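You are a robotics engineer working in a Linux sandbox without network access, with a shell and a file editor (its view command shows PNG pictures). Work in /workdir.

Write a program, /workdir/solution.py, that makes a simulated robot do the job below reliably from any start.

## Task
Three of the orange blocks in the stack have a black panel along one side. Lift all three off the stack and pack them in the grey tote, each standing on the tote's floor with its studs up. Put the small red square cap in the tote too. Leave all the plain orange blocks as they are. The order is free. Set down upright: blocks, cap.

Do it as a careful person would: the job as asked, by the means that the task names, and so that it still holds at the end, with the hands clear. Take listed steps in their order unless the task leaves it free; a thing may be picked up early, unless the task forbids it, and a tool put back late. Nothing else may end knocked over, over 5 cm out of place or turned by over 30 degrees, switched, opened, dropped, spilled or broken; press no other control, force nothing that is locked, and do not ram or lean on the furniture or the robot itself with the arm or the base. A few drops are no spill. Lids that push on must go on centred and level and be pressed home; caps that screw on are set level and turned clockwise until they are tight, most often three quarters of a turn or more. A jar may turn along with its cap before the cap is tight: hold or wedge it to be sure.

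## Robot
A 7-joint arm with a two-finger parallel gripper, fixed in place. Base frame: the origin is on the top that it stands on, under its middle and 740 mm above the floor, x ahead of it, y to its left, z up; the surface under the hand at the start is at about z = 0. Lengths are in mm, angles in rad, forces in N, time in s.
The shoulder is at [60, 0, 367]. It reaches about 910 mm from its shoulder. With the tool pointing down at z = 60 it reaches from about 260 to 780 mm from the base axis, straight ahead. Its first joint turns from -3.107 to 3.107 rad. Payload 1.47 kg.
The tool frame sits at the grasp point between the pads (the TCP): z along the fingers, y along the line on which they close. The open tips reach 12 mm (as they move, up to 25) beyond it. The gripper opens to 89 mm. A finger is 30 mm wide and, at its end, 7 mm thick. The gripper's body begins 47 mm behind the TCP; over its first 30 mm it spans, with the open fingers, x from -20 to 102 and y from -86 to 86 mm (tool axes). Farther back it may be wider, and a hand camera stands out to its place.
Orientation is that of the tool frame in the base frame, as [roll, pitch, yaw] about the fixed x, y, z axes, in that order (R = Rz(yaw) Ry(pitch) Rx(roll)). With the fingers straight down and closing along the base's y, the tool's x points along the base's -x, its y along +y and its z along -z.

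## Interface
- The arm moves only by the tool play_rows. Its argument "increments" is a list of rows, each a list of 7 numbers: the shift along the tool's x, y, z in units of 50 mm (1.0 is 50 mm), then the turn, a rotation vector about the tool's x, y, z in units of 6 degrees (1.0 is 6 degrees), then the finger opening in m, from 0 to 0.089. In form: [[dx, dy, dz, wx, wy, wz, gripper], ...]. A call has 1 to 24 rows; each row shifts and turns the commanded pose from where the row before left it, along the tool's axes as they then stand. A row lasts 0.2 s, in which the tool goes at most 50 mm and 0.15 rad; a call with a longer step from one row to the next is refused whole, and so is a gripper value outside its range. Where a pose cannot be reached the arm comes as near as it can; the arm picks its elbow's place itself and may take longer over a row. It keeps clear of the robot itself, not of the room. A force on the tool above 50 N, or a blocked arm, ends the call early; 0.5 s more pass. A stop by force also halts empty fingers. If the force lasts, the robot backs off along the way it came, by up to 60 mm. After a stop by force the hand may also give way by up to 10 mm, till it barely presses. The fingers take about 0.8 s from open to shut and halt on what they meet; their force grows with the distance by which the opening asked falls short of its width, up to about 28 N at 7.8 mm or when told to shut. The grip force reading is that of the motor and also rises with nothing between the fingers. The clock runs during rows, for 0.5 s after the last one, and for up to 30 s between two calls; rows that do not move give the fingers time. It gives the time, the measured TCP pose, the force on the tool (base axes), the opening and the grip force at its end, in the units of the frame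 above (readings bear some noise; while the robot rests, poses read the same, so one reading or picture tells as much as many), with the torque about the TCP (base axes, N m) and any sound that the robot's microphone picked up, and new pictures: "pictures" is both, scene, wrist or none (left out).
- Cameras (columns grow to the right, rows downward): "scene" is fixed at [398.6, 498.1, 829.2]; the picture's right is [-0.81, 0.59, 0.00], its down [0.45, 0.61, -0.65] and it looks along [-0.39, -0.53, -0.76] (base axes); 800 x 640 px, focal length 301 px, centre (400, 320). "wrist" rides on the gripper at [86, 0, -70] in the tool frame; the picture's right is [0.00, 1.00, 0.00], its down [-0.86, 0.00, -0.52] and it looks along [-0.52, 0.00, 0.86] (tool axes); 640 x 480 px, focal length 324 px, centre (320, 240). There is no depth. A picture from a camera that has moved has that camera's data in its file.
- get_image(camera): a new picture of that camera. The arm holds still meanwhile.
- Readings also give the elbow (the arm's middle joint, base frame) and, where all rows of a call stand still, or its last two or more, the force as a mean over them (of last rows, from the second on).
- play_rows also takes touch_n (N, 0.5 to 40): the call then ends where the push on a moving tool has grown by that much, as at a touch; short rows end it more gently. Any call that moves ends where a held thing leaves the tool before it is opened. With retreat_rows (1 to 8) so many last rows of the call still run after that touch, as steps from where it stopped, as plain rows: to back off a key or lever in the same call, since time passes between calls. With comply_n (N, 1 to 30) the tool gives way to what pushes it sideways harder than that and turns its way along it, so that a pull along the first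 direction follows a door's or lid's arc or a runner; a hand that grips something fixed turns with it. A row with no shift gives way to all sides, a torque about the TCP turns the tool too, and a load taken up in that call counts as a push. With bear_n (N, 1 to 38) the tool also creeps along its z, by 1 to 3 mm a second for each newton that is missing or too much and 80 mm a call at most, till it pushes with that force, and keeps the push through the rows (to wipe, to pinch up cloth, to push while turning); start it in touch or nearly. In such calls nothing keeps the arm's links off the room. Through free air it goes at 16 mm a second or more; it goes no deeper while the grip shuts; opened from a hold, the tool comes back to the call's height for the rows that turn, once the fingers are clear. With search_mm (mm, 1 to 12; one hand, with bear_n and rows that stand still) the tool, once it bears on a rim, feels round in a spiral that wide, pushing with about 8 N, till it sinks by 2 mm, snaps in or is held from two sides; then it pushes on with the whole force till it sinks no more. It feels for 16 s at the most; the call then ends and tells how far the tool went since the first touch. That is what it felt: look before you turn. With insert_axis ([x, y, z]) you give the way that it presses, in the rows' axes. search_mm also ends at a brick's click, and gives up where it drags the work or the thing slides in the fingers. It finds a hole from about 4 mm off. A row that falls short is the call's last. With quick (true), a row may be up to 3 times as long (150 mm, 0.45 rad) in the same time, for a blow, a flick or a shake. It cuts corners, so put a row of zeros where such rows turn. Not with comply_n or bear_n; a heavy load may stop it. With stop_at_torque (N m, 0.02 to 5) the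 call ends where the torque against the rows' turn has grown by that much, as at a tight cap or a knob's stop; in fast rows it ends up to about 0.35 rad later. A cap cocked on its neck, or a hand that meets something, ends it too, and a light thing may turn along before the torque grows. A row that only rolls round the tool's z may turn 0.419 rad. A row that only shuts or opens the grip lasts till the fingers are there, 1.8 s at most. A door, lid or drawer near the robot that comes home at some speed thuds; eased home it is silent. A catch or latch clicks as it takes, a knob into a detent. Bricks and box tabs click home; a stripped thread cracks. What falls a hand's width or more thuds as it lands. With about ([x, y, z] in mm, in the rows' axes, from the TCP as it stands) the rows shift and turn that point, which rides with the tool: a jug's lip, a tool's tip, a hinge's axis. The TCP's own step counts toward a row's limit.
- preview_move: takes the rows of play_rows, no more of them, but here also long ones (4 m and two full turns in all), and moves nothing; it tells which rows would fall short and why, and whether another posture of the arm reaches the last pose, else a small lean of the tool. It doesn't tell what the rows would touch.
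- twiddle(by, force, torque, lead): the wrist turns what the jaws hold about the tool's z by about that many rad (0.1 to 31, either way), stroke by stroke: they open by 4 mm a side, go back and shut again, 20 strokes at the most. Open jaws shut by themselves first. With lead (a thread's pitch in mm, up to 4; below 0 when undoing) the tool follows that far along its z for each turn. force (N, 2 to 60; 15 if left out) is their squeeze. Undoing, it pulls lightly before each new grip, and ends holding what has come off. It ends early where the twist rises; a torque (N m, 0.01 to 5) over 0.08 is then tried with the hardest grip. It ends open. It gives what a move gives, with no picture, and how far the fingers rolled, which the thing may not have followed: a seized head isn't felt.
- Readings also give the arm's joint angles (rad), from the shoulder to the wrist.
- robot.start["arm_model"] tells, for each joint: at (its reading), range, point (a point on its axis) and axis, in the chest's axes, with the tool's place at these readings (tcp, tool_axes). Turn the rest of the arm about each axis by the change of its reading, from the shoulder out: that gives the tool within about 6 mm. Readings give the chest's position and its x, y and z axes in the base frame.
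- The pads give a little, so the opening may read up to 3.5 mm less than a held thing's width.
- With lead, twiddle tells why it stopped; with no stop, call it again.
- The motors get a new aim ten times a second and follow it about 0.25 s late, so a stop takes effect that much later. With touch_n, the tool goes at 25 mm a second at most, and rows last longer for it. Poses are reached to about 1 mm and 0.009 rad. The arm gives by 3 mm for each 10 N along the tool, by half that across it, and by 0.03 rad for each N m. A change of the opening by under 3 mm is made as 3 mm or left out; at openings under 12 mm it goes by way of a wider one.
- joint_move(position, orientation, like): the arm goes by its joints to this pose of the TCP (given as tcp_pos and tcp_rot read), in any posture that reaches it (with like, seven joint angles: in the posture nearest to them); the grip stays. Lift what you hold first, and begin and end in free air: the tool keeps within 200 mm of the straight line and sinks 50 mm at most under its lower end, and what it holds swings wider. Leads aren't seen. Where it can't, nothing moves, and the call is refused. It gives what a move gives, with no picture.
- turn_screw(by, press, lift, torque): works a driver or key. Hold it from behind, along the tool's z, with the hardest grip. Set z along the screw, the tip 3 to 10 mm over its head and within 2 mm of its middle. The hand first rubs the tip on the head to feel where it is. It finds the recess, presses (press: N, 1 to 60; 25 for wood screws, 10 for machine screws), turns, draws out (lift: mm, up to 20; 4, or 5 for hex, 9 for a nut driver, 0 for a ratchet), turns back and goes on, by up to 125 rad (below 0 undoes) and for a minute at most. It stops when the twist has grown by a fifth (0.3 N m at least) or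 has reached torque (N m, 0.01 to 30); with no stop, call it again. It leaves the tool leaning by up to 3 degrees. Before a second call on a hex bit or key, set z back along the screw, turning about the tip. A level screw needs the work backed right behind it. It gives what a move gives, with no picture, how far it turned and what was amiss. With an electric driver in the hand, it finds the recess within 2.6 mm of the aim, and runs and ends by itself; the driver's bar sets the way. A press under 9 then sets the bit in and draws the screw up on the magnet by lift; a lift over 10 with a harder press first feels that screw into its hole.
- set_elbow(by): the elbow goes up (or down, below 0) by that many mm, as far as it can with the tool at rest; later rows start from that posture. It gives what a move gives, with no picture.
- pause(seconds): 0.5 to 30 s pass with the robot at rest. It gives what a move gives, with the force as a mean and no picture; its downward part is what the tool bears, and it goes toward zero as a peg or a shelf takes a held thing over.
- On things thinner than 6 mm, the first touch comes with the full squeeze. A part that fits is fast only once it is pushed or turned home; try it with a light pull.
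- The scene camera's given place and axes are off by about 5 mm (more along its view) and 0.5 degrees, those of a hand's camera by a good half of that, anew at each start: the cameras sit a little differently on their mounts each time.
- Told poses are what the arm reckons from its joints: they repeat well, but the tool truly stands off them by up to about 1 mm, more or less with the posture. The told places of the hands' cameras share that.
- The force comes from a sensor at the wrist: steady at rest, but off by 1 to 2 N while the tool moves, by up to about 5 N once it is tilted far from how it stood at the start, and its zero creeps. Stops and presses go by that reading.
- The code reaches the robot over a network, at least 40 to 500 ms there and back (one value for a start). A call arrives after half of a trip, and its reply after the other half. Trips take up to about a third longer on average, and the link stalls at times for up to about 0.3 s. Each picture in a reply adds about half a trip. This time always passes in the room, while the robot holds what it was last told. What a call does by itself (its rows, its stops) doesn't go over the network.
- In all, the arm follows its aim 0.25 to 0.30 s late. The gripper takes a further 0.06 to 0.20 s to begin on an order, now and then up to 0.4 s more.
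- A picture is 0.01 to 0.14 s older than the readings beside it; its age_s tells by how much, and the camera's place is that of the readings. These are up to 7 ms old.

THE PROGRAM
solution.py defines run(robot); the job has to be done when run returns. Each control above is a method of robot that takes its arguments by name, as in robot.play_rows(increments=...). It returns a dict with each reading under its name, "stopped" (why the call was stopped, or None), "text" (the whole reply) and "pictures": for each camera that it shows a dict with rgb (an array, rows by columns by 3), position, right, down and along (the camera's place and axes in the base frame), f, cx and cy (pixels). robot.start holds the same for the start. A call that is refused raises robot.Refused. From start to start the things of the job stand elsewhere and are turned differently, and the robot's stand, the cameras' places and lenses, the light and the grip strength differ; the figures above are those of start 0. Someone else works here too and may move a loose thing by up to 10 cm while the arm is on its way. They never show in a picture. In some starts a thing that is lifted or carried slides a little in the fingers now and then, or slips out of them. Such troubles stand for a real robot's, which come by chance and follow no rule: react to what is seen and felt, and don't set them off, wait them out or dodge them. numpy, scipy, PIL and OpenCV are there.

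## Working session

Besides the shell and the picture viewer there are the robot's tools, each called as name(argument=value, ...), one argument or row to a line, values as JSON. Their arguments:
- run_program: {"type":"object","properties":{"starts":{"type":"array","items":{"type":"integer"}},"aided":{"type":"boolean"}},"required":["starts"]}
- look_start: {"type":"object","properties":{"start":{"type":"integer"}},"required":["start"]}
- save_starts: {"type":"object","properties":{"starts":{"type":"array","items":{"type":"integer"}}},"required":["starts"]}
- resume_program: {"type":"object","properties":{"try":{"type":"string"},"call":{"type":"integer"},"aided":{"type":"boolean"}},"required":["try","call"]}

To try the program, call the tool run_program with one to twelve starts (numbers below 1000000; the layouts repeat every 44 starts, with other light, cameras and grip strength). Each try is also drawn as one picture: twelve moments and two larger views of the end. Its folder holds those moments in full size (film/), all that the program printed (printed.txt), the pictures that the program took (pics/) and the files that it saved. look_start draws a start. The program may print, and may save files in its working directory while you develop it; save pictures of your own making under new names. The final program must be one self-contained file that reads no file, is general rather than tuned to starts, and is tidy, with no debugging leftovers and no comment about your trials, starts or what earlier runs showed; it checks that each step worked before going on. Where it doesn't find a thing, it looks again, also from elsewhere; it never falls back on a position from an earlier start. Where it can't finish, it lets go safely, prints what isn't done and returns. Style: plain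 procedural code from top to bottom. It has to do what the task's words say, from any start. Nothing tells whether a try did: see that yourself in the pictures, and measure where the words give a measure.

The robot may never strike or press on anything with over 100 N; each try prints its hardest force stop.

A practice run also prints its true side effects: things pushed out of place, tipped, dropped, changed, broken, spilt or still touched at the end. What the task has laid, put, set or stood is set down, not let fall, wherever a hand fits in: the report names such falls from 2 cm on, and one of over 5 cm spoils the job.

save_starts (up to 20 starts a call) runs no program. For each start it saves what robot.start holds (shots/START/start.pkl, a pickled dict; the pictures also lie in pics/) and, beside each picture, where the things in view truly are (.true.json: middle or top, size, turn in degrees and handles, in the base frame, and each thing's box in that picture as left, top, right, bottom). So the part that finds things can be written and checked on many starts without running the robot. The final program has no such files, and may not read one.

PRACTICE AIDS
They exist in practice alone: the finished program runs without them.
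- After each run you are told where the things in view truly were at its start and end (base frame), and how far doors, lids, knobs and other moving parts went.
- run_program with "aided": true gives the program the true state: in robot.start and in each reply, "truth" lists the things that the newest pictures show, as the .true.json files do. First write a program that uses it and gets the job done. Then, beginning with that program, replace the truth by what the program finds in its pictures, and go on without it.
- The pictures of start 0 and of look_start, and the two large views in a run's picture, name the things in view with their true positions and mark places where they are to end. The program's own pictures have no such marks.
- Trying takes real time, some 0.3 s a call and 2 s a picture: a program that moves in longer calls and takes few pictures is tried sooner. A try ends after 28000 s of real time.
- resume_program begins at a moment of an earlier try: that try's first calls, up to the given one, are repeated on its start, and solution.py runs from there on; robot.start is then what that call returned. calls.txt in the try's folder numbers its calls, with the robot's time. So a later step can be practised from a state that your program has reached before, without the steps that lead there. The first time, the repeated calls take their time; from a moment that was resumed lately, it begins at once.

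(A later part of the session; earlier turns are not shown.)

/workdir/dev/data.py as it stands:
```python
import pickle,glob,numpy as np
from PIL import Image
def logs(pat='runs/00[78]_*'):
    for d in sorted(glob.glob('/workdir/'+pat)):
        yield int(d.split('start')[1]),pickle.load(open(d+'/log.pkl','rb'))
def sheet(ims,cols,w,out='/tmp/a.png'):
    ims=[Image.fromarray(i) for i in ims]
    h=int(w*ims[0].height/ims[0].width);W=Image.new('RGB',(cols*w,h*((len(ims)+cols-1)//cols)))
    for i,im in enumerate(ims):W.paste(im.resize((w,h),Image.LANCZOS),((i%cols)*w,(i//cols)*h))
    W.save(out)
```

```bash
cd /workdir/dev; cat vision.py shapes.py
```

```text
# ---------------------------------------------------------------- pictures

def remounted(picture, mount):
    return {**picture, "camera": picture["camera"] @ mount}


def camera_matrix(picture):
    lens = np.array([[picture["f"], 0, picture["cx"] - 0.5], [0, picture["f"], picture["cy"] - 0.5], [0, 0, 1]])
    return lens @ picture["camera"][:3, :3].T


def project(picture, points):
    seen = (points - picture["camera"][:3, 3]) @ camera_matrix(picture).T
    return seen[..., :2] / np.maximum(seen[..., 2:], 1)


def rays(picture, columns, rows):
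    pixels = np.stack([columns, rows, np.ones_like(rows)], axis=-1)
    return unit(pixels @ inverse(camera_matrix(picture)).T)


def pierce(origin, directions, box):
    """Where rays enter and leave a box; those that miss it leave before they enter."""
    frame, half = box
    slowness = 1 / (frame[:3, :3].T @ directions.T + 1e-9)
    middle = ((frame[:3, 3] - origin) @ frame[:3, :3])[:, None] * slowness
    spread = np.abs(slowness) * np.array(half)[:, None]
    return (middle - spread).max(axis=0), (middle + spread).min(axis=0)


def depth(origin, directions, boxes):
    """How far rays go till they meet one of the boxes."""
    nearest = np.full(len(directions), np.inf)
    for box in boxes:
        enter, leave = pierce(origin, directions, box)
        nearest = np.where((leave > np.maximum(enter, 0)) & (enter < nearest), enter, nearest)
    return nearest


def covered(picture, boxes):
    """Which pixels the boxes cover."""
    mask = np.zeros(picture["rgb"].shape[:2], np.uint8)
    for box in boxes:
        outline = np.clip(project(picture, corners(box)), -2e4, 2e4)
        cv2.fillConvexPoly(mask, cv2.convexHull(outline.astype(np.int32)), 1)
    return mask > 0


def finger_boxes(tool, gap):
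    boxes = []
    for side in (-1, 1):
        boxes.append((tool @ pose((0, side * (gap / 2 + 6), tip_length(gap) - 20)), (19, 11, 24)))
        boxes.append((tool @ pose((0, side * (gap / 2 + 10), tip_length(gap) - 50)), (19, 18, 16)))
        boxes.append((tool @ pose((0, side * 42, -48)), (19, 42, 14)))
    return boxes


def with_glare(layer, bright):
    """A colour layer with those bright patches added that the colour mostly surrounds."""
    patches, count = ndimage.label(bright & (layer < 0.9))
    borders = np.where(patches == 0, ndimage.maximum_filter(patches, 5), 0).ravel()
    enclosed = np.bincount(borders, layer.ravel() - 0.5, count + 1) > 0
    return np.where(enclosed[patches] & (patches > 0), 1, layer)


def develop(picture):
    """Adds colour layers to a picture just taken; they are NaN where the fingers are."""
    rgb = cv2.GaussianBlur(np.asarray(picture["rgb"], np.float32), (0, 0), 0.7)
    red, green, blue = np.moveaxis(rgb, 2, 0)
    chroma = red - np.minimum(green, blue)
    hue = (green - blue) / np.maximum(chroma, 1)
    vivid = np.maximum(np.minimum((chroma / (red + 1) - 0.66) / 0.12, (chroma - 55) / 25), (chroma - 110) / 30)
    orange = np.minimum(vivid, (hue - 0.27) / 0.08)
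    ruddy = np.minimum.reduce([(0.66 - green / (red + 1)) / 0.1, (red - green - 14) / 8, (0.22 - hue) / 0.08])
    layers = {"orange": with_glare(np.clip(0.5 + orange / 2, 0, 1), (red + chroma / 2 > 215) & (ruddy < 0)),
              "red": with_glare(np.clip(0.5 + ruddy / 2, 0, 1), (red > 150) & (red - green > 35) & (hue < 0.25)),
              "pale": 4 * np.log(rgb.min(axis=2) + 15), "bright": 4 * np.log(rgb.max(axis=2) + 15),
              "warm": (red + green - 0.3 * blue) / 60}
    camera = np.eye(4)
    camera[:3] = np.column_stack([picture[key] for key in ("right", "down", "along", "position")])
    picture = {**picture, "camera": camera @ state["mount"]}
    held = [] if state["held"] is None else solid(state["held"]["shape"], state["tool"] @ inverse(state["grip"]), 8)
    layers["pale"][covered(picture, held)] = np.nan
    fingers = covered(picture, finger_boxes(state["tool"], state["gap"]))
    return {**picture, **{name: np.where(fingers, np.nan, layer) for name, layer in layers.items()}}


# ---------------------------------------------------------------- flat patterns

# A pattern is a list of patches: (layer, what, sign, x, y, half length, half width).
# `what` is the layer's "level" or its slope along "x" or "y".
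RIM = [patch for side in (-1, 1) for half, sign in ((TOTE_OUTER, -side), (TOTE_INNER, side))
       for patch in (("pale", "x", sign, side * half[0], 0, 0, 125), ("pale", "y", sign, 0, side * half[1], 175, 0))]
PANEL_TOP = [("orange", "level", -1, -36, 40, 36, 5), ("orange", "level", -1, 36, 40, 36, 5),
             ("orange", "level", 1, -94, 39, 2, 6), ("orange", "level", 1, 94, 39, 2, 6),
             ("orange", "level", 1, 0, 20, 92, 5), ("orange", "level", 1, 0, -15, 92, 28)]
TOP_EDGES = [("warm", "y", -1, -38, 30.3, 36, 0), ("warm", "y", -1, 38, 30.3, 36, 0),
             ("warm", "x", 1, -99.5, 0, 0, 44), ("warm", "x", -1, 99.5, 0, 0, 44), ("warm", "y", 1, 0, -49.5, 92, 0)]
CAP_ENDS = [[patch for side in (-half, half) for patch in (("bright", "x", 1, side, 0, 0, 20),
                                                           ("bright", "y", 1, 0, side, 20, 0))] for half in (35, 29)]


def plan_views(picture, frame, reach, cell, layer):
    """A layer redrawn on a frame's x-y plane, as its level and its two slopes."""
    corner = carried(frame, [(-reach * cell, -reach * cell, 0)])[0] - picture["camera"][:3, 3]
    warp = camera_matrix(picture) @ np.column_stack([cell * frame[:3, 0], cell * frame[:3, 1], corner])
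    flat = cv2.warpPerspective(picture[layer], warp, (2 * reach + 1,) * 2,
                               flags=cv2.INTER_LINEAR | cv2.WARP_INVERSE_MAP, borderValue=np.nan)
    if layer == "orange":
        return {"level": 2 * flat - 1}
    along_y, along_x = np.gradient(cv2.GaussianBlur(flat, (5, 5), 0.8))
    return {"x": along_x / (np.abs(along_x) + 0.25), "y": along_y / (np.abs(along_y) + 0.25)}


def patch_scores(pictures, pattern, frame, span, cell):
    """For shifts of up to `span` cells: how well each patch fits, and how much of it is seen."""
    cells = np.round(np.array([patch[3:] for patch in pattern]) / cell).astype(int)
    reach = span + (np.abs(cells[:, :2]) + cells[:, 2:]).max() + 4
    views = [plan_views(picture, frame, reach, cell, pattern[0][0]) for picture in pictures]
    sums = {what: [cv2.integral(sum(part(view[what]) for view in views).astype(np.float32))
                   for part in (np.nan_to_num, np.isfinite)] for what in views[0]}
    fits, seen = [], []
    for (_, what, sign, *_), (x, y, dx, dy) in zip(pattern, cells):
        left, right, top, bottom = (slice(reach + edge - span, reach + edge + span + 1)
                                    for edge in (x - dx, x + dx + 1, y - dy, y + dy + 1))
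        total, count = ((table[bottom, right] - table[bottom, left] - table[top, right] + table[top, left])
                        / ((2 * dx + 1) * (2 * dy + 1)) for table in sums[what])
        fits.append(sign * total)
        seen.append(count)
    return np.array(fits), np.array(seen)


def matches(pictures, pattern, around, span, yaws, cell, count=1):
    """The poses in the plane of `around` where a pattern fits best, the best first."""
    found, span = [], int(span / cell)
    for yaw in yaws:
        frame = around @ turn("z", yaw)
        score = patch_scores(pictures, pattern, frame, span, cell)[0].mean(axis=0)
        for _ in range(count):
            row, column = np.unravel_index(np.argmax(score), score.shape)
            found.append((score[row, column], frame @ pose(((column - span) * cell, (row - span) * cell, 0))))
            cv2.circle(score, (int(column), int(row)), int(70 / cell), -1, -1)
    return sorted(found, key=lambda match: -match[0])


def edge_marks(picture, pattern, frame, width):
    """Where a pattern's edges show within `width` of a pose.

    Gives a row for each spot in view: its ray in camera axes, the axis across the edge,
    the edge's place on that axis, and whether there is a clear edge at all.
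    """
    steps = np.arange(-width - 3, width + 3.1, 0.5)
    marks = []
    for layer, what, sign, x, y, dx, dy in pattern:
        axis = "xy".index(what)
        spots = np.linspace((x - dx, y - dy, 0), (x + dx, y + dy, 0), int((dx + dy) / 4))
        lines = carried(frame, spots[:, None] + steps[:, None] * np.eye(3)[axis])
        pixels = project(picture, lines).astype(np.float32)
        values = cv2.remap(picture[layer], pixels, None, cv2.INTER_LINEAR, borderValue=np.nan)
        slopes = sign * ndimage.gaussian_filter1d(values, 2, axis=1, order=1, mode="nearest")[:, 6:-6]
        for slope, row in zip(slopes, pixels[:, 6:-6]):
            if np.isfinite(slope).all():
                column, line = row[np.argmax(slope)] + 0.5
                marks.append((column - picture["cx"], line - picture["cy"], picture["f"],
                              axis, (x, y)[axis], slope.max() > 0.03))
    return np.array(marks).reshape(-1, 6)


def edge_errors(camera, marks, frame):
    """How far the marks lie off the edges of a pattern at a pose."""
    local = inverse(frame) @ camera
    directions = marks[:, :3] @ local[:3, :3].T
    spots = local[:3, 3] - directions * local[2, 3] / directions[:, 2:]
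    return np.where(marks[:, 3] == 0, spots[:, 0], spots[:, 1]) - marks[:, 4]


def fit_edges(pictures, pattern, frame, mount_play=(1e-3, 1e-3)):
    """Refines a pattern's pose in its plane, and the camera's mounting within (mm, degrees).

    Gives the pose, the share of the visible edges that fit it, and the mounting's change.
    """
    mount = np.eye(4)
    play = np.array([30, 30, 10, *np.repeat(mount_play, (3, 2)), 1e-3])
    for width in (11, 6, 4):
        marks = [edge_marks(remounted(picture, mount), pattern, frame, width) for picture in pictures]
        clear = [rows[rows[:, 5] > 0] for rows in marks]

        def unpack(change):
            return frame @ pose((*change[:2], 0), change[2]), nudge(change[3:])

        def errors(change):
            new_frame, new_mount = unpack(change)
            misses = np.concatenate([edge_errors(picture["camera"] @ new_mount, rows, new_frame)
                                     for picture, rows in zip(pictures, clear)])
            return np.concatenate([misses / np.hypot(1, misses / 4), change / play])

        result = least_squares(errors, np.zeros(9), x_scale=play, max_nfev=30)
        frame, mount = unpack(result.x)
    return frame, np.sum(np.abs(result.fun[:-9]) < 2) / max(sum(map(len, marks)), 20), mount


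# ---------------------------------------------------------------- solid things

def without(picture, layer, boxes):
    """The picture with what the boxes cover blanked in one layer."""
    return {**picture, layer: np.where(covered(picture, boxes), np.nan, picture[layer])}


def isolated(pictures, thing):
    """The pictures with the other known things of this thing's colour blanked."""
    return [without(picture, thing["colour"], others(thing, 5, thing["colour"])) for picture in pictures]


def sample(picture, layer, points):
    """A layer's values where a grid of points shows; NaN where they are out of sight."""
    values = cv2.remap(picture[layer], project(picture, points).astype(np.float32), None,
                       cv2.INTER_LINEAR, borderValue=np.nan)
    origin = picture["camera"][:3, 3]
    hidden = depth(origin, points.reshape(-1, 3) - origin, tote_walls()) < 1
    return np.where(hidden.reshape(values.shape), np.nan, values)


def grid(around, span, height):
    steps = np.arange(-span, span + 1, GRID_CELL)
    return np.stack(np.broadcast_arrays(around[0] + steps, around[1] + steps[:, None], height), axis=-1)


def lumps(pictures, colour, around, span, heights):
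    """The places near the robot that the pictures agree to be filled with a colour, the surest first."""
    points = np.array([grid(around, span, height) for height in heights])
    votes = np.array([sum(np.nan_to_num(3 * sample(picture, colour, level) - 2) for picture in pictures)
                      for level in points])
    votes = ndimage.gaussian_filter(np.maximum(votes, 0), (1, 2.5, 2.5))
    peaks = (votes == ndimage.maximum_filter(votes, (9, 15, 15))) & (votes > 0.4)
    peaks &= np.linalg.norm((points - SHOULDER)[..., :2], axis=-1) < 1000
    return points[peaks][np.argsort(-votes[peaks])]


def outline(picture, thing, place):
    """Pixels on the outline of the patches of a thing's colour round a place, and their size in mm."""
    colour = thing["colour"]
    mask = cv2.morphologyEx((picture[colour] > 0.5).astype(np.uint8), cv2.MORPH_OPEN, np.ones((3, 3)))
    origin = picture["camera"][:3, 3]
    distance = np.linalg.norm(place - origin)
    scale, centre = picture["f"] / distance, project(picture, place).tolist()
    contours = [contour[:, 0] for contour in cv2.findContours(mask, cv2.RETR_EXTERNAL, cv2.CHAIN_APPROX_NONE)[0]
                if cv2.contourArea(contour) > 250 * scale**2
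                and cv2.pointPolygonTest(contour, centre, True) > -60 * scale]
    pixels = np.concatenate(contours + [np.zeros((0, 2), int)])[::int(4 * scale) + 1]
    blind = ndimage.binary_dilation(np.isnan(picture[colour]), iterations=3, border_value=1)
    pixels = pixels[~blind[pixels[:, 1], pixels[:, 0]]]
    hidden = depth(origin, rays(picture, *pixels.T), tote_walls(4) + others(thing, 4)) < distance - 30
    return pixels[~hidden], 1 / scale


def outline_errors(pictures, outlines, shape, frame):
    """How far (mm) the outline pixels lie outside the silhouette of a shape at a pose."""
    points = np.array([corners(box) for box in solid(shape, frame, -1)])
    errors = []
    for picture, (pixels, size) in zip(pictures, outlines):
        nearest = np.inf
        for part in project(picture, points):
            hull = part[cv2.convexHull(part.astype(np.float32), returnPoints=False)[:, 0]]
            normals = unit((np.roll(hull, -1, axis=0) - hull)[:, ::-1] * [1, -1])
            nearest = np.minimum(nearest, (normals @ pixels.T - dot(hull, normals)[:, None]).max(axis=0))
        errors.append(nearest * size)
    return np.concatenate(errors)


def settle(pictures, outlines, shape, frame, free, widths):
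    """Fits a shape to outlines, moving it in the `free` ones of six ways. Gives misfit and pose.

    Pixels inside the silhouette count less, as they may border on a panel or a highlight.
    """
    def moved(change):
        centre = pose((frame @ shape[0][0])[:3, 3])
        return centre @ nudge(change @ np.eye(6)[free]) @ inverse(centre) @ frame

    def errors(change):
        error = outline_errors(pictures, outlines, shape, moved(change)) / width
        return np.where(error > 0, np.sqrt(np.log1p(error**2)), error / np.hypot(1, error))

    for width in widths:
        result = least_squares(errors, np.zeros(len(free)), x_scale=10, ftol=3e-3, max_nfev=12)
        frame = moved(result.x)
    return np.mean(result.fun**2), frame


def resting(shape, rest, place, yaw):
    """A shape's pose where it rests on the table or the tote's floor, tipped by `rest`."""
    frame = pose(place, yaw) @ rest @ inverse(shape[0][0])
    return shifted(frame, UP * (TOTE_FLOOR * in_tote(place) - lowest(shape, frame)))


def filled(pictures, thing, frame):
    """The share of a thing's body that shows its colour, were it at this pose."""
    body, half = solid(thing["shape"], frame)[0]
    points = carried(body, [np.array(list(itertools.product((-0.8, -0.3, 0.3, 0.8), repeat=3))) * half])
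    values = np.array([sample(picture, thing["colour"], points) for picture in pictures])
    return np.nansum(values) / max(np.isfinite(values).sum(), 1)


def fit_thing(pictures, thing, place, upright=False):
    """Misfit and pose of a thing seen round a place, whichever way it stands, lies or leans."""
    shape = thing["shape"]
    outlines = [outline(picture, thing, place) for picture in pictures]
    if sum(len(pixels) for pixels, _ in outlines) < 25:
        return np.inf, pose(place)
    rests = [(rest, yaw) for rest, yaw in thing["rests"] if not upright or tilt(rest) < 1]
    starts = [resting(shape, rest, place, yaw) for rest, yaw in rests]
    if place[2] > 110:
        starts += [pose(place, yaw) @ rest @ inverse(shape[0][0]) for rest, yaw in rests]
    rough = sorted((settle(pictures, outlines, shape, start, LEVEL, [10]) for start in starts), key=first)[:6]
    fits = [settle(pictures, outlines, shape, frame, LEVEL, [5, 2.5]) for _, frame in rough]
    fits = [(misfit * (1 + tilt(frame) / 900), frame) for misfit, frame in fits if lowest(shape, frame) < 5]
    for _, frame in [] if upright else rough:
        misfit, frame = settle(pictures, outlines, shape, frame, ANY_WAY, [12, 5, 2.5])
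        fits.append((1.3 * misfit + 0.08 + max(-lowest(shape, frame) - 4, 0) / 30, frame))
    return min(fits, key=first)


def refit(pictures, thing, frame, free=LEVEL):
    """A thing's pose, refined from one that it should be near; None if it isn't seen there."""
    pictures = isolated(pictures, thing)
    outlines = [outline(picture, thing, (frame @ thing["shape"][0][0])[:3, 3]) for picture in pictures]
    if sum(len(pixels) for pixels, _ in outlines) < 15 or filled(pictures, thing, frame) < thing["fill"]:
        return None
    misfit, frame = settle(pictures, outlines, thing["shape"], frame, free, [5, 2.5])
    return frame if misfit < MISFIT_LIMIT else None
```

```bash
cd /workdir/dev; cat main.py
```

```text
# ---------------------------------------------------------------- finding things

def look(robot, target, *view):
    tool = view_pose(target, *view)
    if tool is not None:
        travel(robot, tool)
    return snapshot(robot)


def snapshot(robot):
    return develop(robot.get_image(camera="wrist")["pictures"]["wrist"])


def surveys(robot, fresh=False):
    """Pictures of all the table within reach: those at hand first, then new ones from other places."""
    if state["survey"] and not fresh:
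        yield state["survey"]
    for radius, distance, bearings in ((520, 790, range(-90, 91, 45)), (660, 700, range(80, -81, -40)),
                                       (400, 700, range(-100, 101, 40))):
        spots = [SHOULDER * [1, 1, 0] + radius * turn("z", bearing)[:3, 0] for bearing in bearings]
        state["survey"] = [look(robot, spot, distance) for spot in spots]
        yield state["survey"]


def fit_tote(pictures, guess, *mount_play):
    return fit_edges(pictures, RIM, matches(pictures, RIM, guess, 150, range(-45, 46, 3), 3)[0][1], *mount_play)


def find_tote(robot):
    """Finds the tote. Views of its rim with the camera turned both ways also tell how the camera is mounted."""
    for pictures in surveys(robot):
        guess = matches(pictures, RIM, pose((350, 0, TOTE_HEIGHT)), 750, range(0, 180, 3), 4)[0][1]
        views = [look(robot, guess[:3, 3], *view) for view in ((310, -90), (450, 0), (310, 90))]
        tote, share, mount = fit_tote(views, guess, (2.5, 0.2))
        if share > 0.55:
            state.update(tote=tote, mount=mount, survey=[remounted(picture, mount) for picture in pictures])
            return
    raise RuntimeError("the tote was not found")


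def orange_share(pictures, frame, ys):
    """How orange a band of a block's top is in each of the pictures that show it."""
    points = carried(frame, [[(x, y, 0) for x in range(-70, 71, 10)] for y in ys])
    bands = [sample(picture, "orange", points) for picture in pictures]
    return [np.nanmean(band) for band in bands if np.isfinite(band).mean() > 0.3]


def read_stack(pictures, block):
    """The poses of the stack's top blocks round a known one: the panelled, and the plain."""
    panelled, plain = [], []
    for step in itertools.product(range(-1, 2), range(-7, 8)):
        cell = block @ pose((*(STACK_PITCH * step), 0))
        if min(orange_share(pictures, cell, range(-20, 21, 10)), default=0) < 0.7:
            continue
        sides = [side for side in (cell, cell @ turn("z", 180))
                 if min(orange_share(pictures, side, (36, 40, 44))[:1], default=1) < 0.4]
        (panelled if sides else plain).append(sides[0] if sides else cell)
    return panelled, plain


def stack_scenery(panelled, plain):
    """What stays of the stack: its columns of blocks and the red base under them."""
    shape = [(pose((0, 0, -130)), (*BLOCK_HALF, 130)), (pose(), (STUD_X + 28, 28, STUD_HEIGHT))]
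    tops = plain + [shifted(block, -UP * BLOCK_HEIGHT) for block in panelled]
    base = [(pose((*top[:2, 3], 28), heading(top)), (*(BLOCK_HALF + 36), 30)) for top in tops]
    return ([{"shape": shape, "colour": "orange", "pose": top} for top in tops]
            + [{"shape": base, "colour": "red", "pose": pose()}])


def fit_stacked(picture, guess):
    """The pose of a panelled block on the stack near a guess; None if there is none."""
    score, guess = matches([picture], PANEL_TOP, guess, 24, range(-6, 7, 2), 2)[0]
    block, share, _ = fit_edges([picture], TOP_EDGES, guess)
    return block if score > 0.5 and share > 0.45 else None


def find_stack(robot):
    for pictures in surveys(robot):
        guess = matches(pictures, PANEL_TOP, pose((350, 0, STACK_TOP)), 900, range(0, 360, 4), 5)[0][1]
        picture = look(robot, guess[:3, 3], 400)
        block = fit_stacked(picture, guess)
        panelled, plain = ([], []) if block is None else read_stack([picture] + pictures, block)
        if len(panelled) == 3:
            state["things"] += [{**BLOCK, "pose": block, "status": "stacked"} for block in panelled]
            state["scenery"] += stack_scenery(panelled, plain)
            return
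    raise RuntimeError("the three panelled blocks were not found")


def find_plain_blocks():
    """Notes the loose plain blocks, so that they are neither hit nor taken for a fallen one."""
    pictures = isolated(state["survey"], BLOCK)
    for place in lumps(pictures, "orange", SHOULDER, 1000, [55])[:4]:
        misfit, frame = fit_thing(pictures, BLOCK, place)
        if misfit < 1.5 * MISFIT_LIMIT:
            state["scenery"].append({**BLOCK, "pose": frame})


def find_cap(robot):
    for pictures in surveys(robot):
        pictures = isolated(pictures, CAP)
        places = lumps(pictures, "red", SHOULDER, 1000, [55])
        for misfit, frame in sorted((fit_thing(pictures, CAP, place, True) for place in places[:6]), key=first):
            cap = {**CAP, "pose": frame, "status": "standing"}
            if misfit < 2 * MISFIT_LIMIT and locate(robot, cap):
                state["things"].append(cap)
                return
    print("The cap was not found.")


def find_bridge():
    """Notes the bridge, whose red bar stands higher than the hand travels."""
    pictures, bar = isolated(state["survey"], CAP), False
    for height in range(300, 421, 10):
        points = grid(SHOULDER, 1000, height)
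        bar |= np.fmin.reduce([sample(picture, "red", points) for picture in pictures]) > 0.5
    patches, count = ndimage.label(bar, np.ones((3, 3)))
    for spots in (points[patches == label, :2] for label in range(1, count + 1)):
        if len(spots) > 100:
            centre, size, yaw = cv2.minAreaRect(spots.astype(np.float32))
            shape = [(pose(), (*np.maximum(np.divide(size, 2) + 30, 95), 425))]
            state["scenery"].append({"shape": shape, "colour": "red", "pose": pose((*centre, 0), yaw)})


def update_tote(tote):
    """Takes a new pose of the tote; if it has moved, what is in it has moved along."""
    change = tote @ inverse(state["tote"])
    if apart(tote, state["tote"]) > 4 or abs(heading(change)) > 1.5:
        for thing in state["things"]:
            if thing is not state["held"] and in_tote(middle(thing)):
                thing["pose"] = change @ thing["pose"]
    state["tote"] = tote


def locate_tote(robot):
    """Measures the tote anew and gives the pictures. Past a held thing, it takes its corners one by one."""
    spots = [(0, 0, 0)] if state["held"] is None else [(170, 120, 0), (170, -120, 0), (-170, -120, 0)]
    for distance, aside in ((400, 0), (520, 15), (600, -15)):
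        pictures = [look(robot, spot, distance, 0, aside) for spot in carried(state["tote"], spots)]
        tote, share, _ = fit_tote(pictures, state["tote"])
        if share > 0.4:
            update_tote(tote)
            return pictures
    raise RuntimeError("the tote is not to be found any more")


def panel_shares(pictures, block):
    """For both long sides of a block: how much of a panel there would not be orange; NaN if out of sight."""
    patches = [(x, y, z) for x in range(-60, 61, 20) for y, z in ((40, 1), (52, -25), (52, -65))]
    shares = []
    for side in (block, block @ turn("z", 180)):
        points, values = carried(side, [patches]), []
        for picture in pictures:
            origin = picture["camera"][:3, 3]
            in_sight = depth(origin, points[0] - origin, solid(BLOCK_SHAPE, block)) > 1
            values += list(sample(picture, "orange", points)[0, in_sight])
        shares.append(1 - np.nanmean(values) if np.isfinite(values).sum() > 7 else np.nan)
    return np.array(shares)


def rim_evidence(pictures, cap):
    """How much more the top of a cap at this pose looks like its thin rim than like its socket's thick wall."""
    evidence = 0
    for picture in pictures:
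        facing = max(unit(picture["camera"][:3, 3] - cap[:3, 3]) @ cap[:3, 2] - 0.2, 0)
        rim, socket = (np.abs(patch_scores([picture], edges, cap, 2, 1)[0]).mean(axis=0).max() for edges in CAP_ENDS)
        evidence += facing**2 * (rim - socket - 0.04)
    return evidence


def right_way_round(robot, pictures, cap):
    """Looks at both ends of the cap; gives its pose with the rim on top of its frame."""
    ends = [cap, cap @ turn("x", 180) @ pose((0, 0, CAP_HEIGHT))]
    out = unit((cap[:3, 3] - SHOULDER) * [1, 1, 0])
    views = [look(robot, end[:3, 3], 300, 0, -50 * end[:3, 2] @ np.cross(UP, out), -70 * end[:3, 2] @ out)
             for end in ends if 45 < tilt(end) < 120]
    return max(ends, key=lambda end: rim_evidence(pictures + views, end))


def examine(robot, thing, place):
    """Looks at a place from four sides; gives the thing's pose if it is what lies there."""
    leans = ((35, 10), (0, 35), (-35, 10), (0, -25))
    pictures = isolated([look(robot, place, 200 + 2 * thing["room"], 0, *lean) for lean in leans], thing)
    for place in lumps(pictures, thing["colour"], place, 100, range(50, 351, 20))[:1]:
        misfit, frame = fit_thing(pictures, thing, place, thing["status"] == "standing")
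        if misfit < MISFIT_LIMIT and filled(pictures, thing, frame) > thing["fill"]:
            if thing["name"] == "cap":
                return right_way_round(robot, pictures, frame)
            shares = panel_shares(pictures, frame)
            if np.any(shares > 0.5) or (not np.all(shares < 0.3) and apart(frame, thing["pose"]) < 350):
                return frame
    return None


def search(robot, thing):
    """Looks for a thing all round where it last was, and then on all the table."""
    spot = middle(thing) * [1, 1, 0]
    nearby = [look(robot, spot, 720, 0, aside) for aside in (-12, 12)]
    for pictures, span in zip(itertools.chain([nearby], surveys(robot, fresh=True)), (450, 1000)):
        places = lumps(isolated(pictures, thing), thing["colour"], spot, span, range(50, 351, 50))
        for place in sorted(places, key=lambda place: np.linalg.norm((place - spot)[:2]))[:2]:
            frame = examine(robot, thing, place)
            if frame is not None:
                return frame
    return None


def locate(robot, thing):
    """Measures a thing's pose from close by, looking farther round where it has moved or fallen."""
    frame = None
    if thing["status"] == "stacked":
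        for aside in (0, 15, -15):
            frame = fit_stacked(look(robot, thing["pose"][:3, 3], 260, 0, aside), thing["pose"])
            if frame is not None:
                break
        else:
            thing["status"] = "fallen"
    elif thing["status"] != "fallen":
        frame = refit([look(robot, middle(thing), 440)], thing, thing["pose"])
    if frame is None:
        frame = search(robot, thing)
    if frame is not None:
        thing["pose"] = frame
    return frame is not None


# ---------------------------------------------------------------- planning

def pick_table(thing, grips):
    """What it costs to take a thing by each grip, on each of its like sides."""
    sides = [turn("z", angle) for angle in thing["turns"]]
    if thing is state["held"]:
        return np.array([np.where(np.isclose(side @ grips, state["grip"]).all(axis=(1, 2)), 0, np.inf)
                         for side in sides])
    return np.array([grip_costs(thing, frame, grips, PICK_PLAY, 36)
                     + np.minimum(strain(shifted(frame @ grips, UP * STACK_LIFT)), 4) for frame in thing["pose"] @ sides])


def put_table(thing, goals, grips, lift):
    """What it costs to set a thing down at each of the goals by each grip."""
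    return np.array([grip_costs(thing, goal, grips, PUT_PLAY, lift) for goal in goals])


def best_plan(thing, picks, grips, goals, puts):
    """The cheapest way from a pick to a put: (cost, grip, goal)."""
    costs = picks.min(axis=0) + puts.min(axis=0)
    best = np.argmin(costs)
    side = turn("z", thing["turns"][np.argmin(picks[:, best])])
    return costs[best], side @ grips[best], goals[np.argmin(puts[:, best])] @ inverse(side)


def plan_block(block):
    """Chooses a grip and a free slot for a block that leave good slots for those still on the stack."""
    grips, base = top_grips(block)
    packed = [other["slot"] for other in state["things"] if other["status"] == "packed" and "slot" in other]
    later = [pick_table(other, grips) for other in state["things"]
             if other["status"] == "stacked" and other is not block]
    picks = pick_table(block, grips)
    choices = [(np.inf, None, None)]
    for layout in LAYOUTS:
        if not set(packed) <= set(layout):
            continue
        goals = {slot: slot_poses(state["tote"], slot) for slot in layout if slot not in packed}
        puts = {slot: base + put_table(block, goals[slot], grips, 215) for slot in goals}
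        for slot, *rest in itertools.permutations(goals):
            cost, grip, goal = best_plan(block, picks, grips, goals[slot], puts[slot])
            cost += sum(min(best_plan(block, table, grips, goals[other], puts[other])[0], 50)
                        for table, other in zip(later, rest))
            if box_distance(skin(BLOCK_SHAPE, goal), others(block)).min() > 0:
                choices.append((cost + (layout is LAYOUTS[-1]), (grip, goal), slot))
    _, plan, block["slot"] = min(choices, key=first)
    return plan


def plan_cap(cap):
    """Chooses a grip for the cap and a stud to stand it on."""
    grips, base = top_grips(cap)
    goals = [block["pose"] @ pose((x, 0, CAP_HEIGHT), angle) for block in state["things"]
             if block["status"] == "packed" for x in (-STUD_X, STUD_X) for angle in cap["turns"]]
    if not goals:
        raise RuntimeError("there is no block in the tote to stand the cap on")
    cost, *plan = best_plan(cap, pick_table(cap, grips), grips, goals, base + put_table(cap, goals, grips, 110))
    return plan if np.isfinite(cost) else None


def free_spots(thing):
    """Places amid the known things where the table is bare, with their costs: low for near, roomy and handy ones."""
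    points = grid(SHOULDER, 1000, 0)
    boxes = others(thing) + [(state["tote"], (*TOTE_OUTER, TOTE_HEIGHT))]
    hull = ConvexHull([frame[:2, 3] for frame, _ in others(None) + tote_walls()]).equations
    amid = (points[..., :2] @ hull[:, :2].T + hull[:, 2]).max(axis=-1) < 80
    room = box_distance(points + 40 * UP, boxes)
    colours = np.array([[sample(picture, layer, points) for layer in ("pale", "bright")]
                        for picture in state["survey"]])
    usual = np.nanmedian(colours[:, :, amid & (room > 80)], axis=(0, 2))
    bare = np.fmin.reduce(np.abs(colours - usual[:, None, None]).max(axis=1)) < 1.6
    clear = GRID_CELL * ndimage.distance_transform_edt(ndimage.median_filter(bare | (room < 80), 5))
    radius, way = (np.linalg.norm((points - centre)[..., :2], axis=-1) for centre in (SHOULDER, middle(thing)))
    costs = (np.where(amid, way / 200, np.inf) + 3 * ramp(room, 150, thing["room"])
             + 3 * ramp(clear, 300, thing["room"]) + 4 * ramp(radius, 580, 780) + 4 * ramp(radius, 380, 280))
    best = costs == ndimage.minimum_filter(costs, 5)
    best[::12, ::12] = True
    return sorted(zip(costs[best], points[best]), key=first)[:8]


def plan_aside(thing, grips, base, rests):
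    """Chooses one of the grips and a free spot on the table where a thing can be left in one of the rests."""
    picks = (base + pick_table(thing, grips)).ravel()
    handy = np.argsort(picks)[:min(24, np.isfinite(picks).sum())]
    if not len(handy):
        return None
    grips = np.concatenate([turn("z", angle) @ grips for angle in thing["turns"]])[handy]
    choices = [(np.inf, None)]
    for (cost, spot), rest, yaw in itertools.product(free_spots(thing), rests, range(0, 360, 20)):
        goal = resting(thing["shape"], rest, spot, yaw)
        cost += Rotation.from_matrix((goal @ inverse(thing["pose"]))[:3, :3]).magnitude() / 2
        if cost < min(choices, key=first)[0]:
            costs = picks[handy] + put_table(thing, [goal], grips, 100)[0]
            choices.append((cost + costs.min(), (grips[np.argmin(costs)], goal)))
    return min(choices, key=first)[1]


def plan_move(thing):
    """A grip and a goal: in the tote if one move gets the thing there, else upright or on its side on the table.

    A tipped block swings part of the way up in the fingers by itself, so the hand turns it by less.
    """
    planner = plan_cap if thing["name"] == "cap" else plan_block
    slant = thing["sag"] * min(tilt(thing["pose"]), 90) * unit(np.cross(thing["pose"][2, :3], UP))
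    upright = [nudge(np.append(np.zeros(3), slant))]
    lying = [turn("x", 90) @ turn("z", angle) for angle in thing["turns"]]
    return ((planner(thing) if tilt(thing["pose"]) < 10 else None)
            or plan_aside(thing, *top_grips(thing), upright)
            or plan_aside(thing, *spare_grips(thing), upright)
            or plan_aside(thing, *spare_grips(thing), lying))


def route(thing, grip, start, goal):
    """The best path from a tool pose to above a held thing's goal: out from its neighbours, up and over."""
    end = shifted(goal @ grip, UP * ((HOVER_HEIGHT if in_tote(goal[:3, 3]) else 80) - lowest(thing["shape"], goal)))
    load, boxes = skin(thing["shape"], inverse(grip)), tote_walls() + others(thing)
    exits = [np.zeros(3)] + [far * turn("z", heading(start @ inverse(grip)) + angle)[:3, 0]
                             for far in (70, 140, 210) for angle in range(0, 360, 30)]
    choices = []
    for height, leave in itertools.product((CARRY_HEIGHT, STACK_TOP + 70), exits):
        via = raised(shifted(start, leave), height + start[2, 3] - carried(start, load)[:, 2].min())
        above = raised(end, height - 15 + end[2, 3] - carried(end, load)[:, 2].min())
        path = np.array(line(start, via, 25) + arc(via, above) + line(above, end, 25))
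        way = np.cumsum(np.linalg.norm(np.diff(path[:, :3, 3], axis=0, prepend=start[None, :3, 3]), axis=1))
        if choices and way[-1] / 100 > min(choices, key=first)[0]:
            continue
        room = np.minimum(box_distance(carried(path, load) - 15 * UP, boxes).min(axis=1),
                          clearance(path, span(thing, grip), boxes))
        lack = np.maximum(np.minimum(way / 10 - 10, 20) - room, 0)
        choices.append((way[-1] / 100 + lack.max() + lack.mean() + min(strain(path).max(), 30), list(path)))
    return min(choices, key=first)[1]


# ---------------------------------------------------------------- handling

def holds(thing):
    """Whether the thing is still in the fingers; if not, notes where it fell from."""
    if state["held"] is thing and state["gap"] < span(thing, state["grip"]) / 2:
        state["held"] = None
        frame = state["tool"] @ inverse(state["grip"])
        if thing["status"] != "stacked" or apart(frame, thing["pose"]) > 30:
            thing.update(status="fallen", pose=frame)
    return state["held"] is thing


def lifted(tool, height):
    """The tool pose straight above by `height`, or by as much of it as the arm reaches."""
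    tools = shifted([tool] * 21, np.linspace(0, max(height, 0), 21)[:, None] * UP)
    return tools[np.argmin(np.append(np.isfinite(strain(tools))[1:], False))]


def let_go(robot, thing):
    """Opens the fingers a little and draws them off a thing."""
    state["held"] = None
    set_fingers(robot, opening(thing, state["grip"], PUT_PLAY))
    move(robot, state["tool"] @ inverse(state["grip"]) @ drawn_off(thing, state["grip"]), 15)
    move(robot, lifted(state["tool"], max(TOTE_HEIGHT + 70 - state["tool"][2, 3], 30)))


def grasp(robot, thing, grip):
    """Closes the fingers on a thing, unless it has moved or something is in their way.

    Where they barely span it, they feel for it a little to each side.
    """
    state.update(opening=opening(thing, grip, PICK_PLAY), grip=grip)
    tool, near = thing["pose"] @ grip, thing["pose"] @ drawn_off(thing, grip)
    above = lifted(near, 45 + tilt(thing["pose"]) / 5)
    if not travel(robot, above):
        return False
    if thing["status"] == "standing":
        frame = refit([snapshot(robot)], thing, thing["pose"])
        if frame is None or apart(frame, thing["pose"]) > 9:
            return False
    way_in = [above] + line(above, near, 10) + line(near, tool, 10)
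    for offset in (0, 2, -2, 4, -4) if state["opening"] == FULL_OPENING else (0,):
        path = list(shifted(way_in, offset * tool[:3, 1]))
        follow(robot, line(state["tool"], path[0], 10) + path[1:], touch_n=4)
        if np.linalg.norm((state["tool"] - path[-1])[:3, 3]) < 8:
            set_fingers(robot, 0)
            if abs(state["gap"] - span(thing, grip)) < 5:
                state["held"] = thing
                return True
            break
    let_go(robot, thing)
    return False


def tote_in_place(picture):
    """Whether what a picture shows of the tote's rim, if anything, is where it should be."""
    if len(edge_marks(picture, RIM, state["tote"], 4)) < 20:
        return True
    tote, share, _ = fit_edges([picture], RIM, state["tote"])
    return share > 0.5 and apart(tote, state["tote"]) < 8


def lower(robot, thing, goal, sunk):
    """Feels a held thing down to a pose, trying a little to each side where it is caught on the way.

    It may have slid down in the fingers by up to `sunk`.
    """
    tool = goal @ state["grip"]
    for offset in ((0, 0), (6, 0), (-6, 0), (0, 6), (0, -6)):
        target = shifted(tool, goal[:3, :2] @ offset)
        if any(offset):
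            move(robot, shifted(state["tool"], UP * 12), 6)
            move(robot, shifted(target, UP * (state["tool"][2, 3] - tool[2, 3])), 6)
        touched = not move(robot, shifted(target, -UP * (10 + tilt(goal))), 20, touch_n=4)
        if not holds(thing):
            return False
        if touched and state["tool"][2, 3] - tool[2, 3] < sunk + 12:
            return True
    move(robot, lifted(state["tool"], TRAVEL_HEIGHT - state["tool"][2, 3]))
    return False


def set_down(robot, thing, goal):
    """Lowers a thing that is held above its goal, and lets go once it stands there."""
    packing, sunk = in_tote(goal[:3, 3]), 50
    if packing:
        picture, frame = snapshot(robot), state["tool"] @ inverse(state["grip"])
        if not tote_in_place(picture):
            return False
        seen = refit([picture], thing, frame, [2]) if thing["name"] == "cap" else None
        sunk = 15 if seen is None else frame[2, 3] - seen[2, 3]
    if not lower(robot, thing, goal, sunk):
        return False
    frame = state["tool"] @ inverse(state["grip"])
    thing["status"] = "packed" if packing else "standing" if tilt(thing["pose"]) < 10 else "fallen"
    thing["pose"] = shifted(goal, (frame - goal)[:3, 3] * [1, 1, 0])
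    let_go(robot, thing)
    return True


def transfer(robot, thing):
    """Takes a thing to its place in the tote, or first to a free spot; tells whether it was set down."""
    plan = plan_move(thing)
    if plan is None:
        return False
    grip, goal = plan
    clear = lifted(thing["pose"] @ grip, max(CARRY_HEIGHT - lowest(thing["shape"], thing["pose"]), STACK_LIFT))
    path = route(thing, grip, clear, goal)
    if not grasp(robot, thing, grip):
        return False
    move(robot, clear, 12)
    for _ in range(3):
        if holds(thing) and follow(robot, path) and holds(thing) and set_down(robot, thing, goal):
            return True
        if not holds(thing):
            return False
        locate_tote(robot)
        plan = plan_move(thing)
        if plan is None:
            break
        goal = plan[1]
        path = route(thing, grip, state["tool"], goal)
    if holds(thing):
        raise RuntimeError(f"there is no way to set the {thing['name']} down in its place")
    return False


def check_packed(robot):
    """Looks into the tote; what doesn't stand where it was set down has to be packed again."""
    pictures = locate_tote(robot)
    for thing in state["things"]:
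        if thing["status"] == "packed":
            frame = refit(pictures, thing, thing["pose"])
            if frame is None or apart(frame, thing["pose"]) > 8:
                frame = examine(robot, thing, middle(thing))
            if frame is None or apart(frame, thing["pose"]) > 8 or tilt(frame) > 10:
                thing["status"] = "fallen"


def next_thing():
    """Loose blocks first, then the stack from its front, the farthest first, and the cap last."""
    def rank(thing):
        if thing["status"] != "stacked":
            return 2 if thing["name"] == "cap" else 0, -middle(thing)[2]
        ahead = sum((inverse(thing["pose"]) @ other["pose"])[1, 3] > BLOCK_HALF[1]
                    for other in state["things"] if other["status"] == "stacked")
        return 1, ahead, -np.linalg.norm(middle(thing) - SHOULDER)

    return min((thing for thing in state["things"] if thing["status"] != "packed" and thing.get("tries", 0) < TRIES),
               key=rank, default=None)


def withdraw(robot):
    """Sets down what is still held on whatever is under it, and takes the hand up."""
    if state["held"] is not None:
        move(robot, shifted(state["tool"], UP * (60 - state["tool"][2, 3])), 20, touch_n=4)
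        let_go(robot, state["held"])
    move(robot, raised(state["tool"], TRAVEL_HEIGHT))


def run(robot):
    note(robot.start)
    state.update(opening=FULL_OPENING, mount=np.eye(4), held=None, tote=None, survey=[], things=[],
                 scenery=[{"shape": STAND_SHAPE, "colour": "grey", "pose": pose()}])
    try:
        find_tote(robot)
        find_stack(robot)
        find_plain_blocks()
        find_cap(robot)
        find_bridge()
        while (thing := next_thing()) is not None:
            thing["tries"] = thing.get("tries", 0) + 1
            placed = locate(robot, thing) and transfer(robot, thing)
            set_fingers(robot, FULL_OPENING)
            if placed:
                check_packed(robot)
    except (RuntimeError, robot.Refused) as reason:
        print("Stopped:", reason)
    withdraw(robot)
    packed = [thing["name"] for thing in state["things"] if thing["status"] == "packed"]
    if packed.count("block") < 3:
        print(f"Not done: {3 - packed.count('block')} of the panelled blocks not standing in the tote.")
    if "cap" not in packed:
        print("Not done: the cap is not standing in the tote.")
    if len(packed) == 4:
        print("Done: the three panelled blocks and the cap stand in the tote.")
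```

```bash
cd /workdir; ls runs | tail -8; cat dev/trace.py dev/inject.py dev/show.sh dev/lib.py; cat dev/pack.py
```

```text
020_start8
020_start9
021_start7
022_start14
022_start19
022_start7
023_start15
023_start17


# ---- dev tracing (never part of the final file)
import builtins, pickle, time as _time, functools, copy
_shots = []; np.set_printoptions(suppress=True)
def print(*a):
    with open('log.txt', 'a') as f: builtins.print(*a, file=f)
def _s(v):
    if isinstance(v, np.ndarray) and v.shape == (4, 4): return f"<{v[0,3]:.1f} {v[1,3]:.1f} {v[2,3]:.1f} h{heading(v):.1f} t{tilt(v):.0f}>"
    if isinstance(v, np.ndarray): return str(v.round(1)) if v.size < 8 else f'arr{v.shape}'
    if isinstance(v, dict): return f"{v['name']}:{v.get('status')}{_s(v.get('pose'))}" if 'name' in v else f"pic{v.get('n','')}"
    if isinstance(v, (list, tuple)): return '[' + ' '.join(map(_s, v)) + ']' if len(v) < 6 else f'list{len(v)}'
    if isinstance(v, (float, np.floating)): return f'{v:.2f}'
    return '' if hasattr(v, 'play_rows') else str(v)
def _trace(name):
    f = globals()[name]
    def g(*a, **k):
        t = _time.process_time(); before = ' '.join(map(_s, a)); r = f(*a, **k)
        print(f"{state.get('clock',0):.0f} c{state.get('calls',0)} {name}({before}) -> {_s(r)} gap {state['gap']} [{_time.process_time()-t:.1f}s]"); return r
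    globals()[name] = g
for _n in 'fit_tote fit_stacked fit_thing refit plan_move grasp lower tote_in_place locate panel_shares rim_evidence'.split():
    if _n in globals(): _trace(_n)
_follow = follow
def follow(robot, path, **k):
    ok = _follow(robot, path, **k)
    if not ok and 'touch_n' not in k: print('   SHORT', state['calls'], _s(state['tool']), 'goal', _s(path[-1]), state['joints'])
    return ok
_note = note
def note(reply):
    state['clock'] = reply['clock']; state['calls'] = state.get('calls', -1) + 1
    if reply.get('stopped') or 'heard' in reply['text']: print('   STOP', state['calls'], reply['tcp_pos'], reply['finger_gap'], reply['wrist_force'], (reply.get('stopped') or '')[:70], [l for l in reply['text'].split('\n') if 'heard' in l])
    return _note(reply)
def snapshot(robot):
    r = robot.get_image(camera="wrist"); state['calls'] += 1
    _shots.append((r, copy.deepcopy({k: v for k, v in state.items() if k != 'survey'})))
    state['truth'] = r.get('truth') or []
    return {**develop(r["pictures"]["wrist"]), 'n': len(_shots) - 1}
_examine = examine
def examine(robot, thing, place):
    f = _examine(robot, thing, place)
    T = [t for t in state['truth'] if t['name'] == ('cap marker' if thing['name'] == 'cap' else 'star block')]
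    c = None if f is None else carried(f, [(0, 0, -47 if thing['name'] == 'cap' else -38.2)])[0]
    t = min(T, key=lambda t: np.linalg.norm(t['centre'] - (place if c is None else c)), default=None)
    print('   EXAM', thing['name'], _s(place), 'got', _s(c), f is not None and round(tilt(f)), 'true', t and (t['centre'], t['tilt']))
    return f
_run = run
def run(robot):
    try: _run(robot)
    finally:
        print('END', [_s(t) + f" x{t.get('tries')}" for t in state['things']])
        for r, _ in _shots: r['pictures']['wrist'].pop('rgb')
        pickle.dump(_shots, open('shots.pkl', 'wb'))

# ---- dev: injected drops
import os
DROP_P, DROP_CAP, DROP_MAX = 0.6, 1, 4
_rng = np.random.default_rng(int.from_bytes(os.urandom(4), 'little'))
_g2 = grasp
def grasp(robot, thing, grip):
    ok = _g2(robot, thing, grip)
    state['drop_in'] = None
    if ok and not thing.get('dropped') and state.get('drops', 0) < DROP_MAX:
        thing['dropped'] = True
        if _rng.random() < (DROP_CAP if thing['name'] == 'cap' else DROP_P):
            state['drop_in'] = _rng.uniform(120 if thing['name'] == 'cap' else 50, apart(thing['pose'], state['tote']) + (350 if thing['name'] == 'cap' else 200))
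    return ok
_f2 = follow
def follow(robot, path, **k):
    if state['held'] is None or state.get('drop_in') is None: return _f2(robot, path, **k)
    P = np.array([state['tool']] + list(path))[:, :3, 3]
    way = np.cumsum(np.linalg.norm(np.diff(P, axis=0), axis=1))
    if way[-1] < state['drop_in']:
        state['drop_in'] -= way[-1]; return _f2(robot, path, **k)
    i = int(np.searchsorted(way, state['drop_in'])); state['drop_in'] = None; state['drops'] = state.get('drops', 0) + 1
    if i > 3 and not _f2(robot, path[:i - 3], **k): return False
    state['opening'] = state['gap'] + 4
    _f2(robot, (path[max(i - 3, 0):i + 2] + [path[min(i + 1, len(path) - 1)]] * 3), **k)
    state['opening'] = 0
    _f2(robot, [state['tool']] * 4)
    print('   DROP', state['held']['name'], _s(state['tool'] @ inverse(state['grip'])), state['gap'])
    return False
#!/bin/sh
# brief log of a run folder pattern
for d in /workdir/runs/$1; do echo "== $(basename $d)"; grep -E "DROP|EXAM|SHORT|left the tool|-> None|-> False|END|Stopped|Not done|not found|rim_evidence" $d/log.txt | sed -e 's/\[pic[^]]*\]//' -e 's/ gap.*//' -e 's/\.[0-9]\b//g' | cut -c1-${2:-150}; done
import sys,os
D=os.path.dirname(os.path.abspath(__file__))
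for f in ('core','vision','shapes','main'):
    if os.path.exists(f'{D}/{f}.py'): exec(compile(open(f'{D}/{f}.py').read(),f,'exec'))
from data import *
def truth(T,name):
    if name=='tote':return [pose(t['top'][:2]+[180],t['yaw']) for t in T if t['name']=='crate']
    if name=='block':return [pose(t['centre'][:2]+[t['centre'][2]+38.3],t['yaw']-90) for t in T if t['name']=='star block']
    return [pose(t['centre'][:2]+[t['centre'][2]+47],t['yaw']) for t in T if t['name']=='cap marker']
def pic(r,c='wrist'):
    note(r);return develop(r['pictures'][c])
np.set_printoptions(precision=2,suppress=True,linewidth=200)
state.update(mount=np.eye(4),tote=None,held=None,things=[],scenery=[])
def shots(run):
    """(picture, state, truth) for each snapshot of a traced run"""
    d=glob.glob(f'/workdir/runs/{run}')[0];S=pickle.load(open(d+'/shots.pkl','rb'))
    F=sorted(glob.glob(d+'/pics/*_wrist.png'));F=F[len(F)-len(S):]
    def get(i):
        r,st=S[i];state.update(st);p=dict(r['pictures']['wrist']);p['rgb']=np.array(Image.open(F[i]).convert('RGB'))
        state['truth']=r.get('truth');return develop(p)
    get.n=len(S);get.files=F
    return get
def flat(p,frame,reach,cell):
    corner = carried(frame, [(-reach * cell, -reach * cell, 0)])[0] - p["camera"][:3, 3]
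    warp = camera_matrix(p) @ np.column_stack([cell * frame[:3, 0], cell * frame[:3, 1], corner])
    return cv2.warpPerspective(p['rgb'], warp, (2 * reach + 1,) * 2, flags=cv2.INTER_CUBIC | cv2.WARP_INVERSE_MAP)
def draw(p,shape,frame,col=(0,255,0),im=None):
    im=p['rgb'].copy() if im is None else im
    for b in solid(shape,frame):
        q=project(p,corners(b))
        for i,j in itertools.combinations(range(8),2):
            if bin(i^j).count('1')==1:cv2.line(im,tuple(int(v) for v in q[i]),tuple(int(v) for v in q[j]),col,1,cv2.LINE_AA)
    return im
import numpy as np
from scipy.optimize import minimize
H=np.array([[101.5,50.5]]*3+[[43,43]]);W=np.array([182.5,132.5])
def seps(v):
    P=v[:12].reshape(4,3);out=[]
    A=[np.array([[np.cos(a),np.sin(a)],[-np.sin(a),np.cos(a)]]) for a in P[:,2]]
    for i in range(4):
        e=H[i]@np.abs(A[i]); out+=list(W-P[i,:2]-e)+list(W+P[i,:2]-e)
        for j in range(i):
            ax=np.vstack([A[i],A[j]])
            out.append(np.max(np.abs(ax@(P[i,:2]-P[j,:2]))-np.abs(ax@A[i].T)@H[i]-np.abs(ax@A[j].T)@H[j]))
    return np.array(out)-v[12]
rng=np.random.default_rng(0);best=[]
for k in range(500):
    v=np.r_[(rng.uniform(-1,1,(4,3))*[130,80,1.6]).ravel(),-60]
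    s=np.r_[[1,1,.01]*4,1]
    r=minimize(lambda u:-u[12],v/s,constraints={'type':'ineq','fun':lambda u:seps(u*s)},method='SLSQP',options={'maxiter':60})
    u=r.x*s;best.append((seps(u).min()+u[12],u))
best.sort(key=lambda b:-b[0])
for b in best[:5]:print(round(b[0],1),(b[1][:12].reshape(4,3)*[1,1,57.3]).round().tolist())
```

```bash
cd /workdir; dev/show.sh '023*' | cut -c1-220 | head -120
```

```text
== 023_start15
   DROP block <373 456 279 h177 t0> 0
112 c49 lower( block:stacked<583 125 260 h42 t0> <373 456 105 h177 t0> 15) -> False
   EXAM block [323 486  50. ] got [339 478  67] 0 true ([339, 479, 68], 0)
   STOP 76 [389, 476, 192] 16 [0, 0, 0] stopped in row 6: the held thing left the tool; the commanded pose is  []
   SHORT 76 <389 476 192 h87 t180> goal <389 476 353 h87 t180> [ 0.923  0.511  0.049  1.747 -0.033  0.883 -0.543]
   EXAM block [319 488  50. ] got [336 477  67] 0 true ([337, 478, 68], 0)
343 c140 grasp( cap:standing<293 59 94 h24 t0> <0 -39 -13 h-0 t150>) -> False
350 c144 refit( cap:standing<293 59 94 h24 t0> <293 59 94 h24 t0>) -> None
391 c163 rim_evidence( <333 19 94 h24 t0>) -> 0.61
391 c163 rim_evidence( <333 19 0 h24 t180>) -> 0.00
   EXAM cap [333   9  50. ] got [333  19  47. ] 0 true ([334, 20, 47], 0)
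   DROP cap <351 205 322 h24 t0> 0
516 c202 rim_evidence(list6 <359 10 43 h18 t90>) -> 0.08
516 c202 rim_evidence(list6 <329 99 43 h18 t90>) -> -0.13
   EXAM cap [341  55  50. ] got [344  54  43. ] 90 true ([345, 55, 43], 90)
624 c237 rim_evidence( <479 -190 94 h40 t0>) -> 0.67
624 c237 rim_evidence( <479 -190 0 h40 t180>) -> 0.00
   EXAM cap [ 479 -209   50. ] got [ 479 -190   47. ] 0 true ([480, -189, 47], 0)
END ['block:packed<376 456 105 h-2 t0> x1', 'block:packed<310 633 105 h87 t0> x3', 'block:packed<433 627 105 h87 t0> x1', 'cap:packed<326 459 199 h177
== 023_start17
   DROP block <82 539 261 h-177 t0> 0
129 c53 lower( block:stacked<622 397 260 h86 t0> <82 538 105 h-177 t0> 15) -> False
   SHORT 70 <-27 635 510 h107 t151> goal <-64 667 510 h101 t150> [ 1.744  0.859  0.791  0.407 -1.168  1.95  -0.023]
   EXAM block [112.  548  50. ] got [111 540  67] 0 true ([112, 541, 68], 0)
   DROP cap <187 297 309 h85 t0> 0
361 c148 rim_evidence(list6 <203 289 174 h76 t90>) -> -0.13
361 c148 rim_evidence(list6 <112 311 175 h76 t90>) -> 0.03
   EXAM cap [147 287 150. ] got [157 300 174] 90 true ([158, 303, 174], 90)
452 c183 rim_evidence( <388 318 94 h39 t0>) -> 0.35
452 c183 rim_evidence( <388 318 0 h39 t180>) -> 0.00
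   EXAM cap [390 319  50. ] got [388 318  47. ] 0 true ([389, 321, 47], 0)
END ['block:packed<161 368 105 h92 t0> x1', 'block:packed<99 539 105 h2 t0> x2', 'block:packed<37 365 105 h-87 t0> x1', 'cap:packed<163 318 199 h92 t0
```

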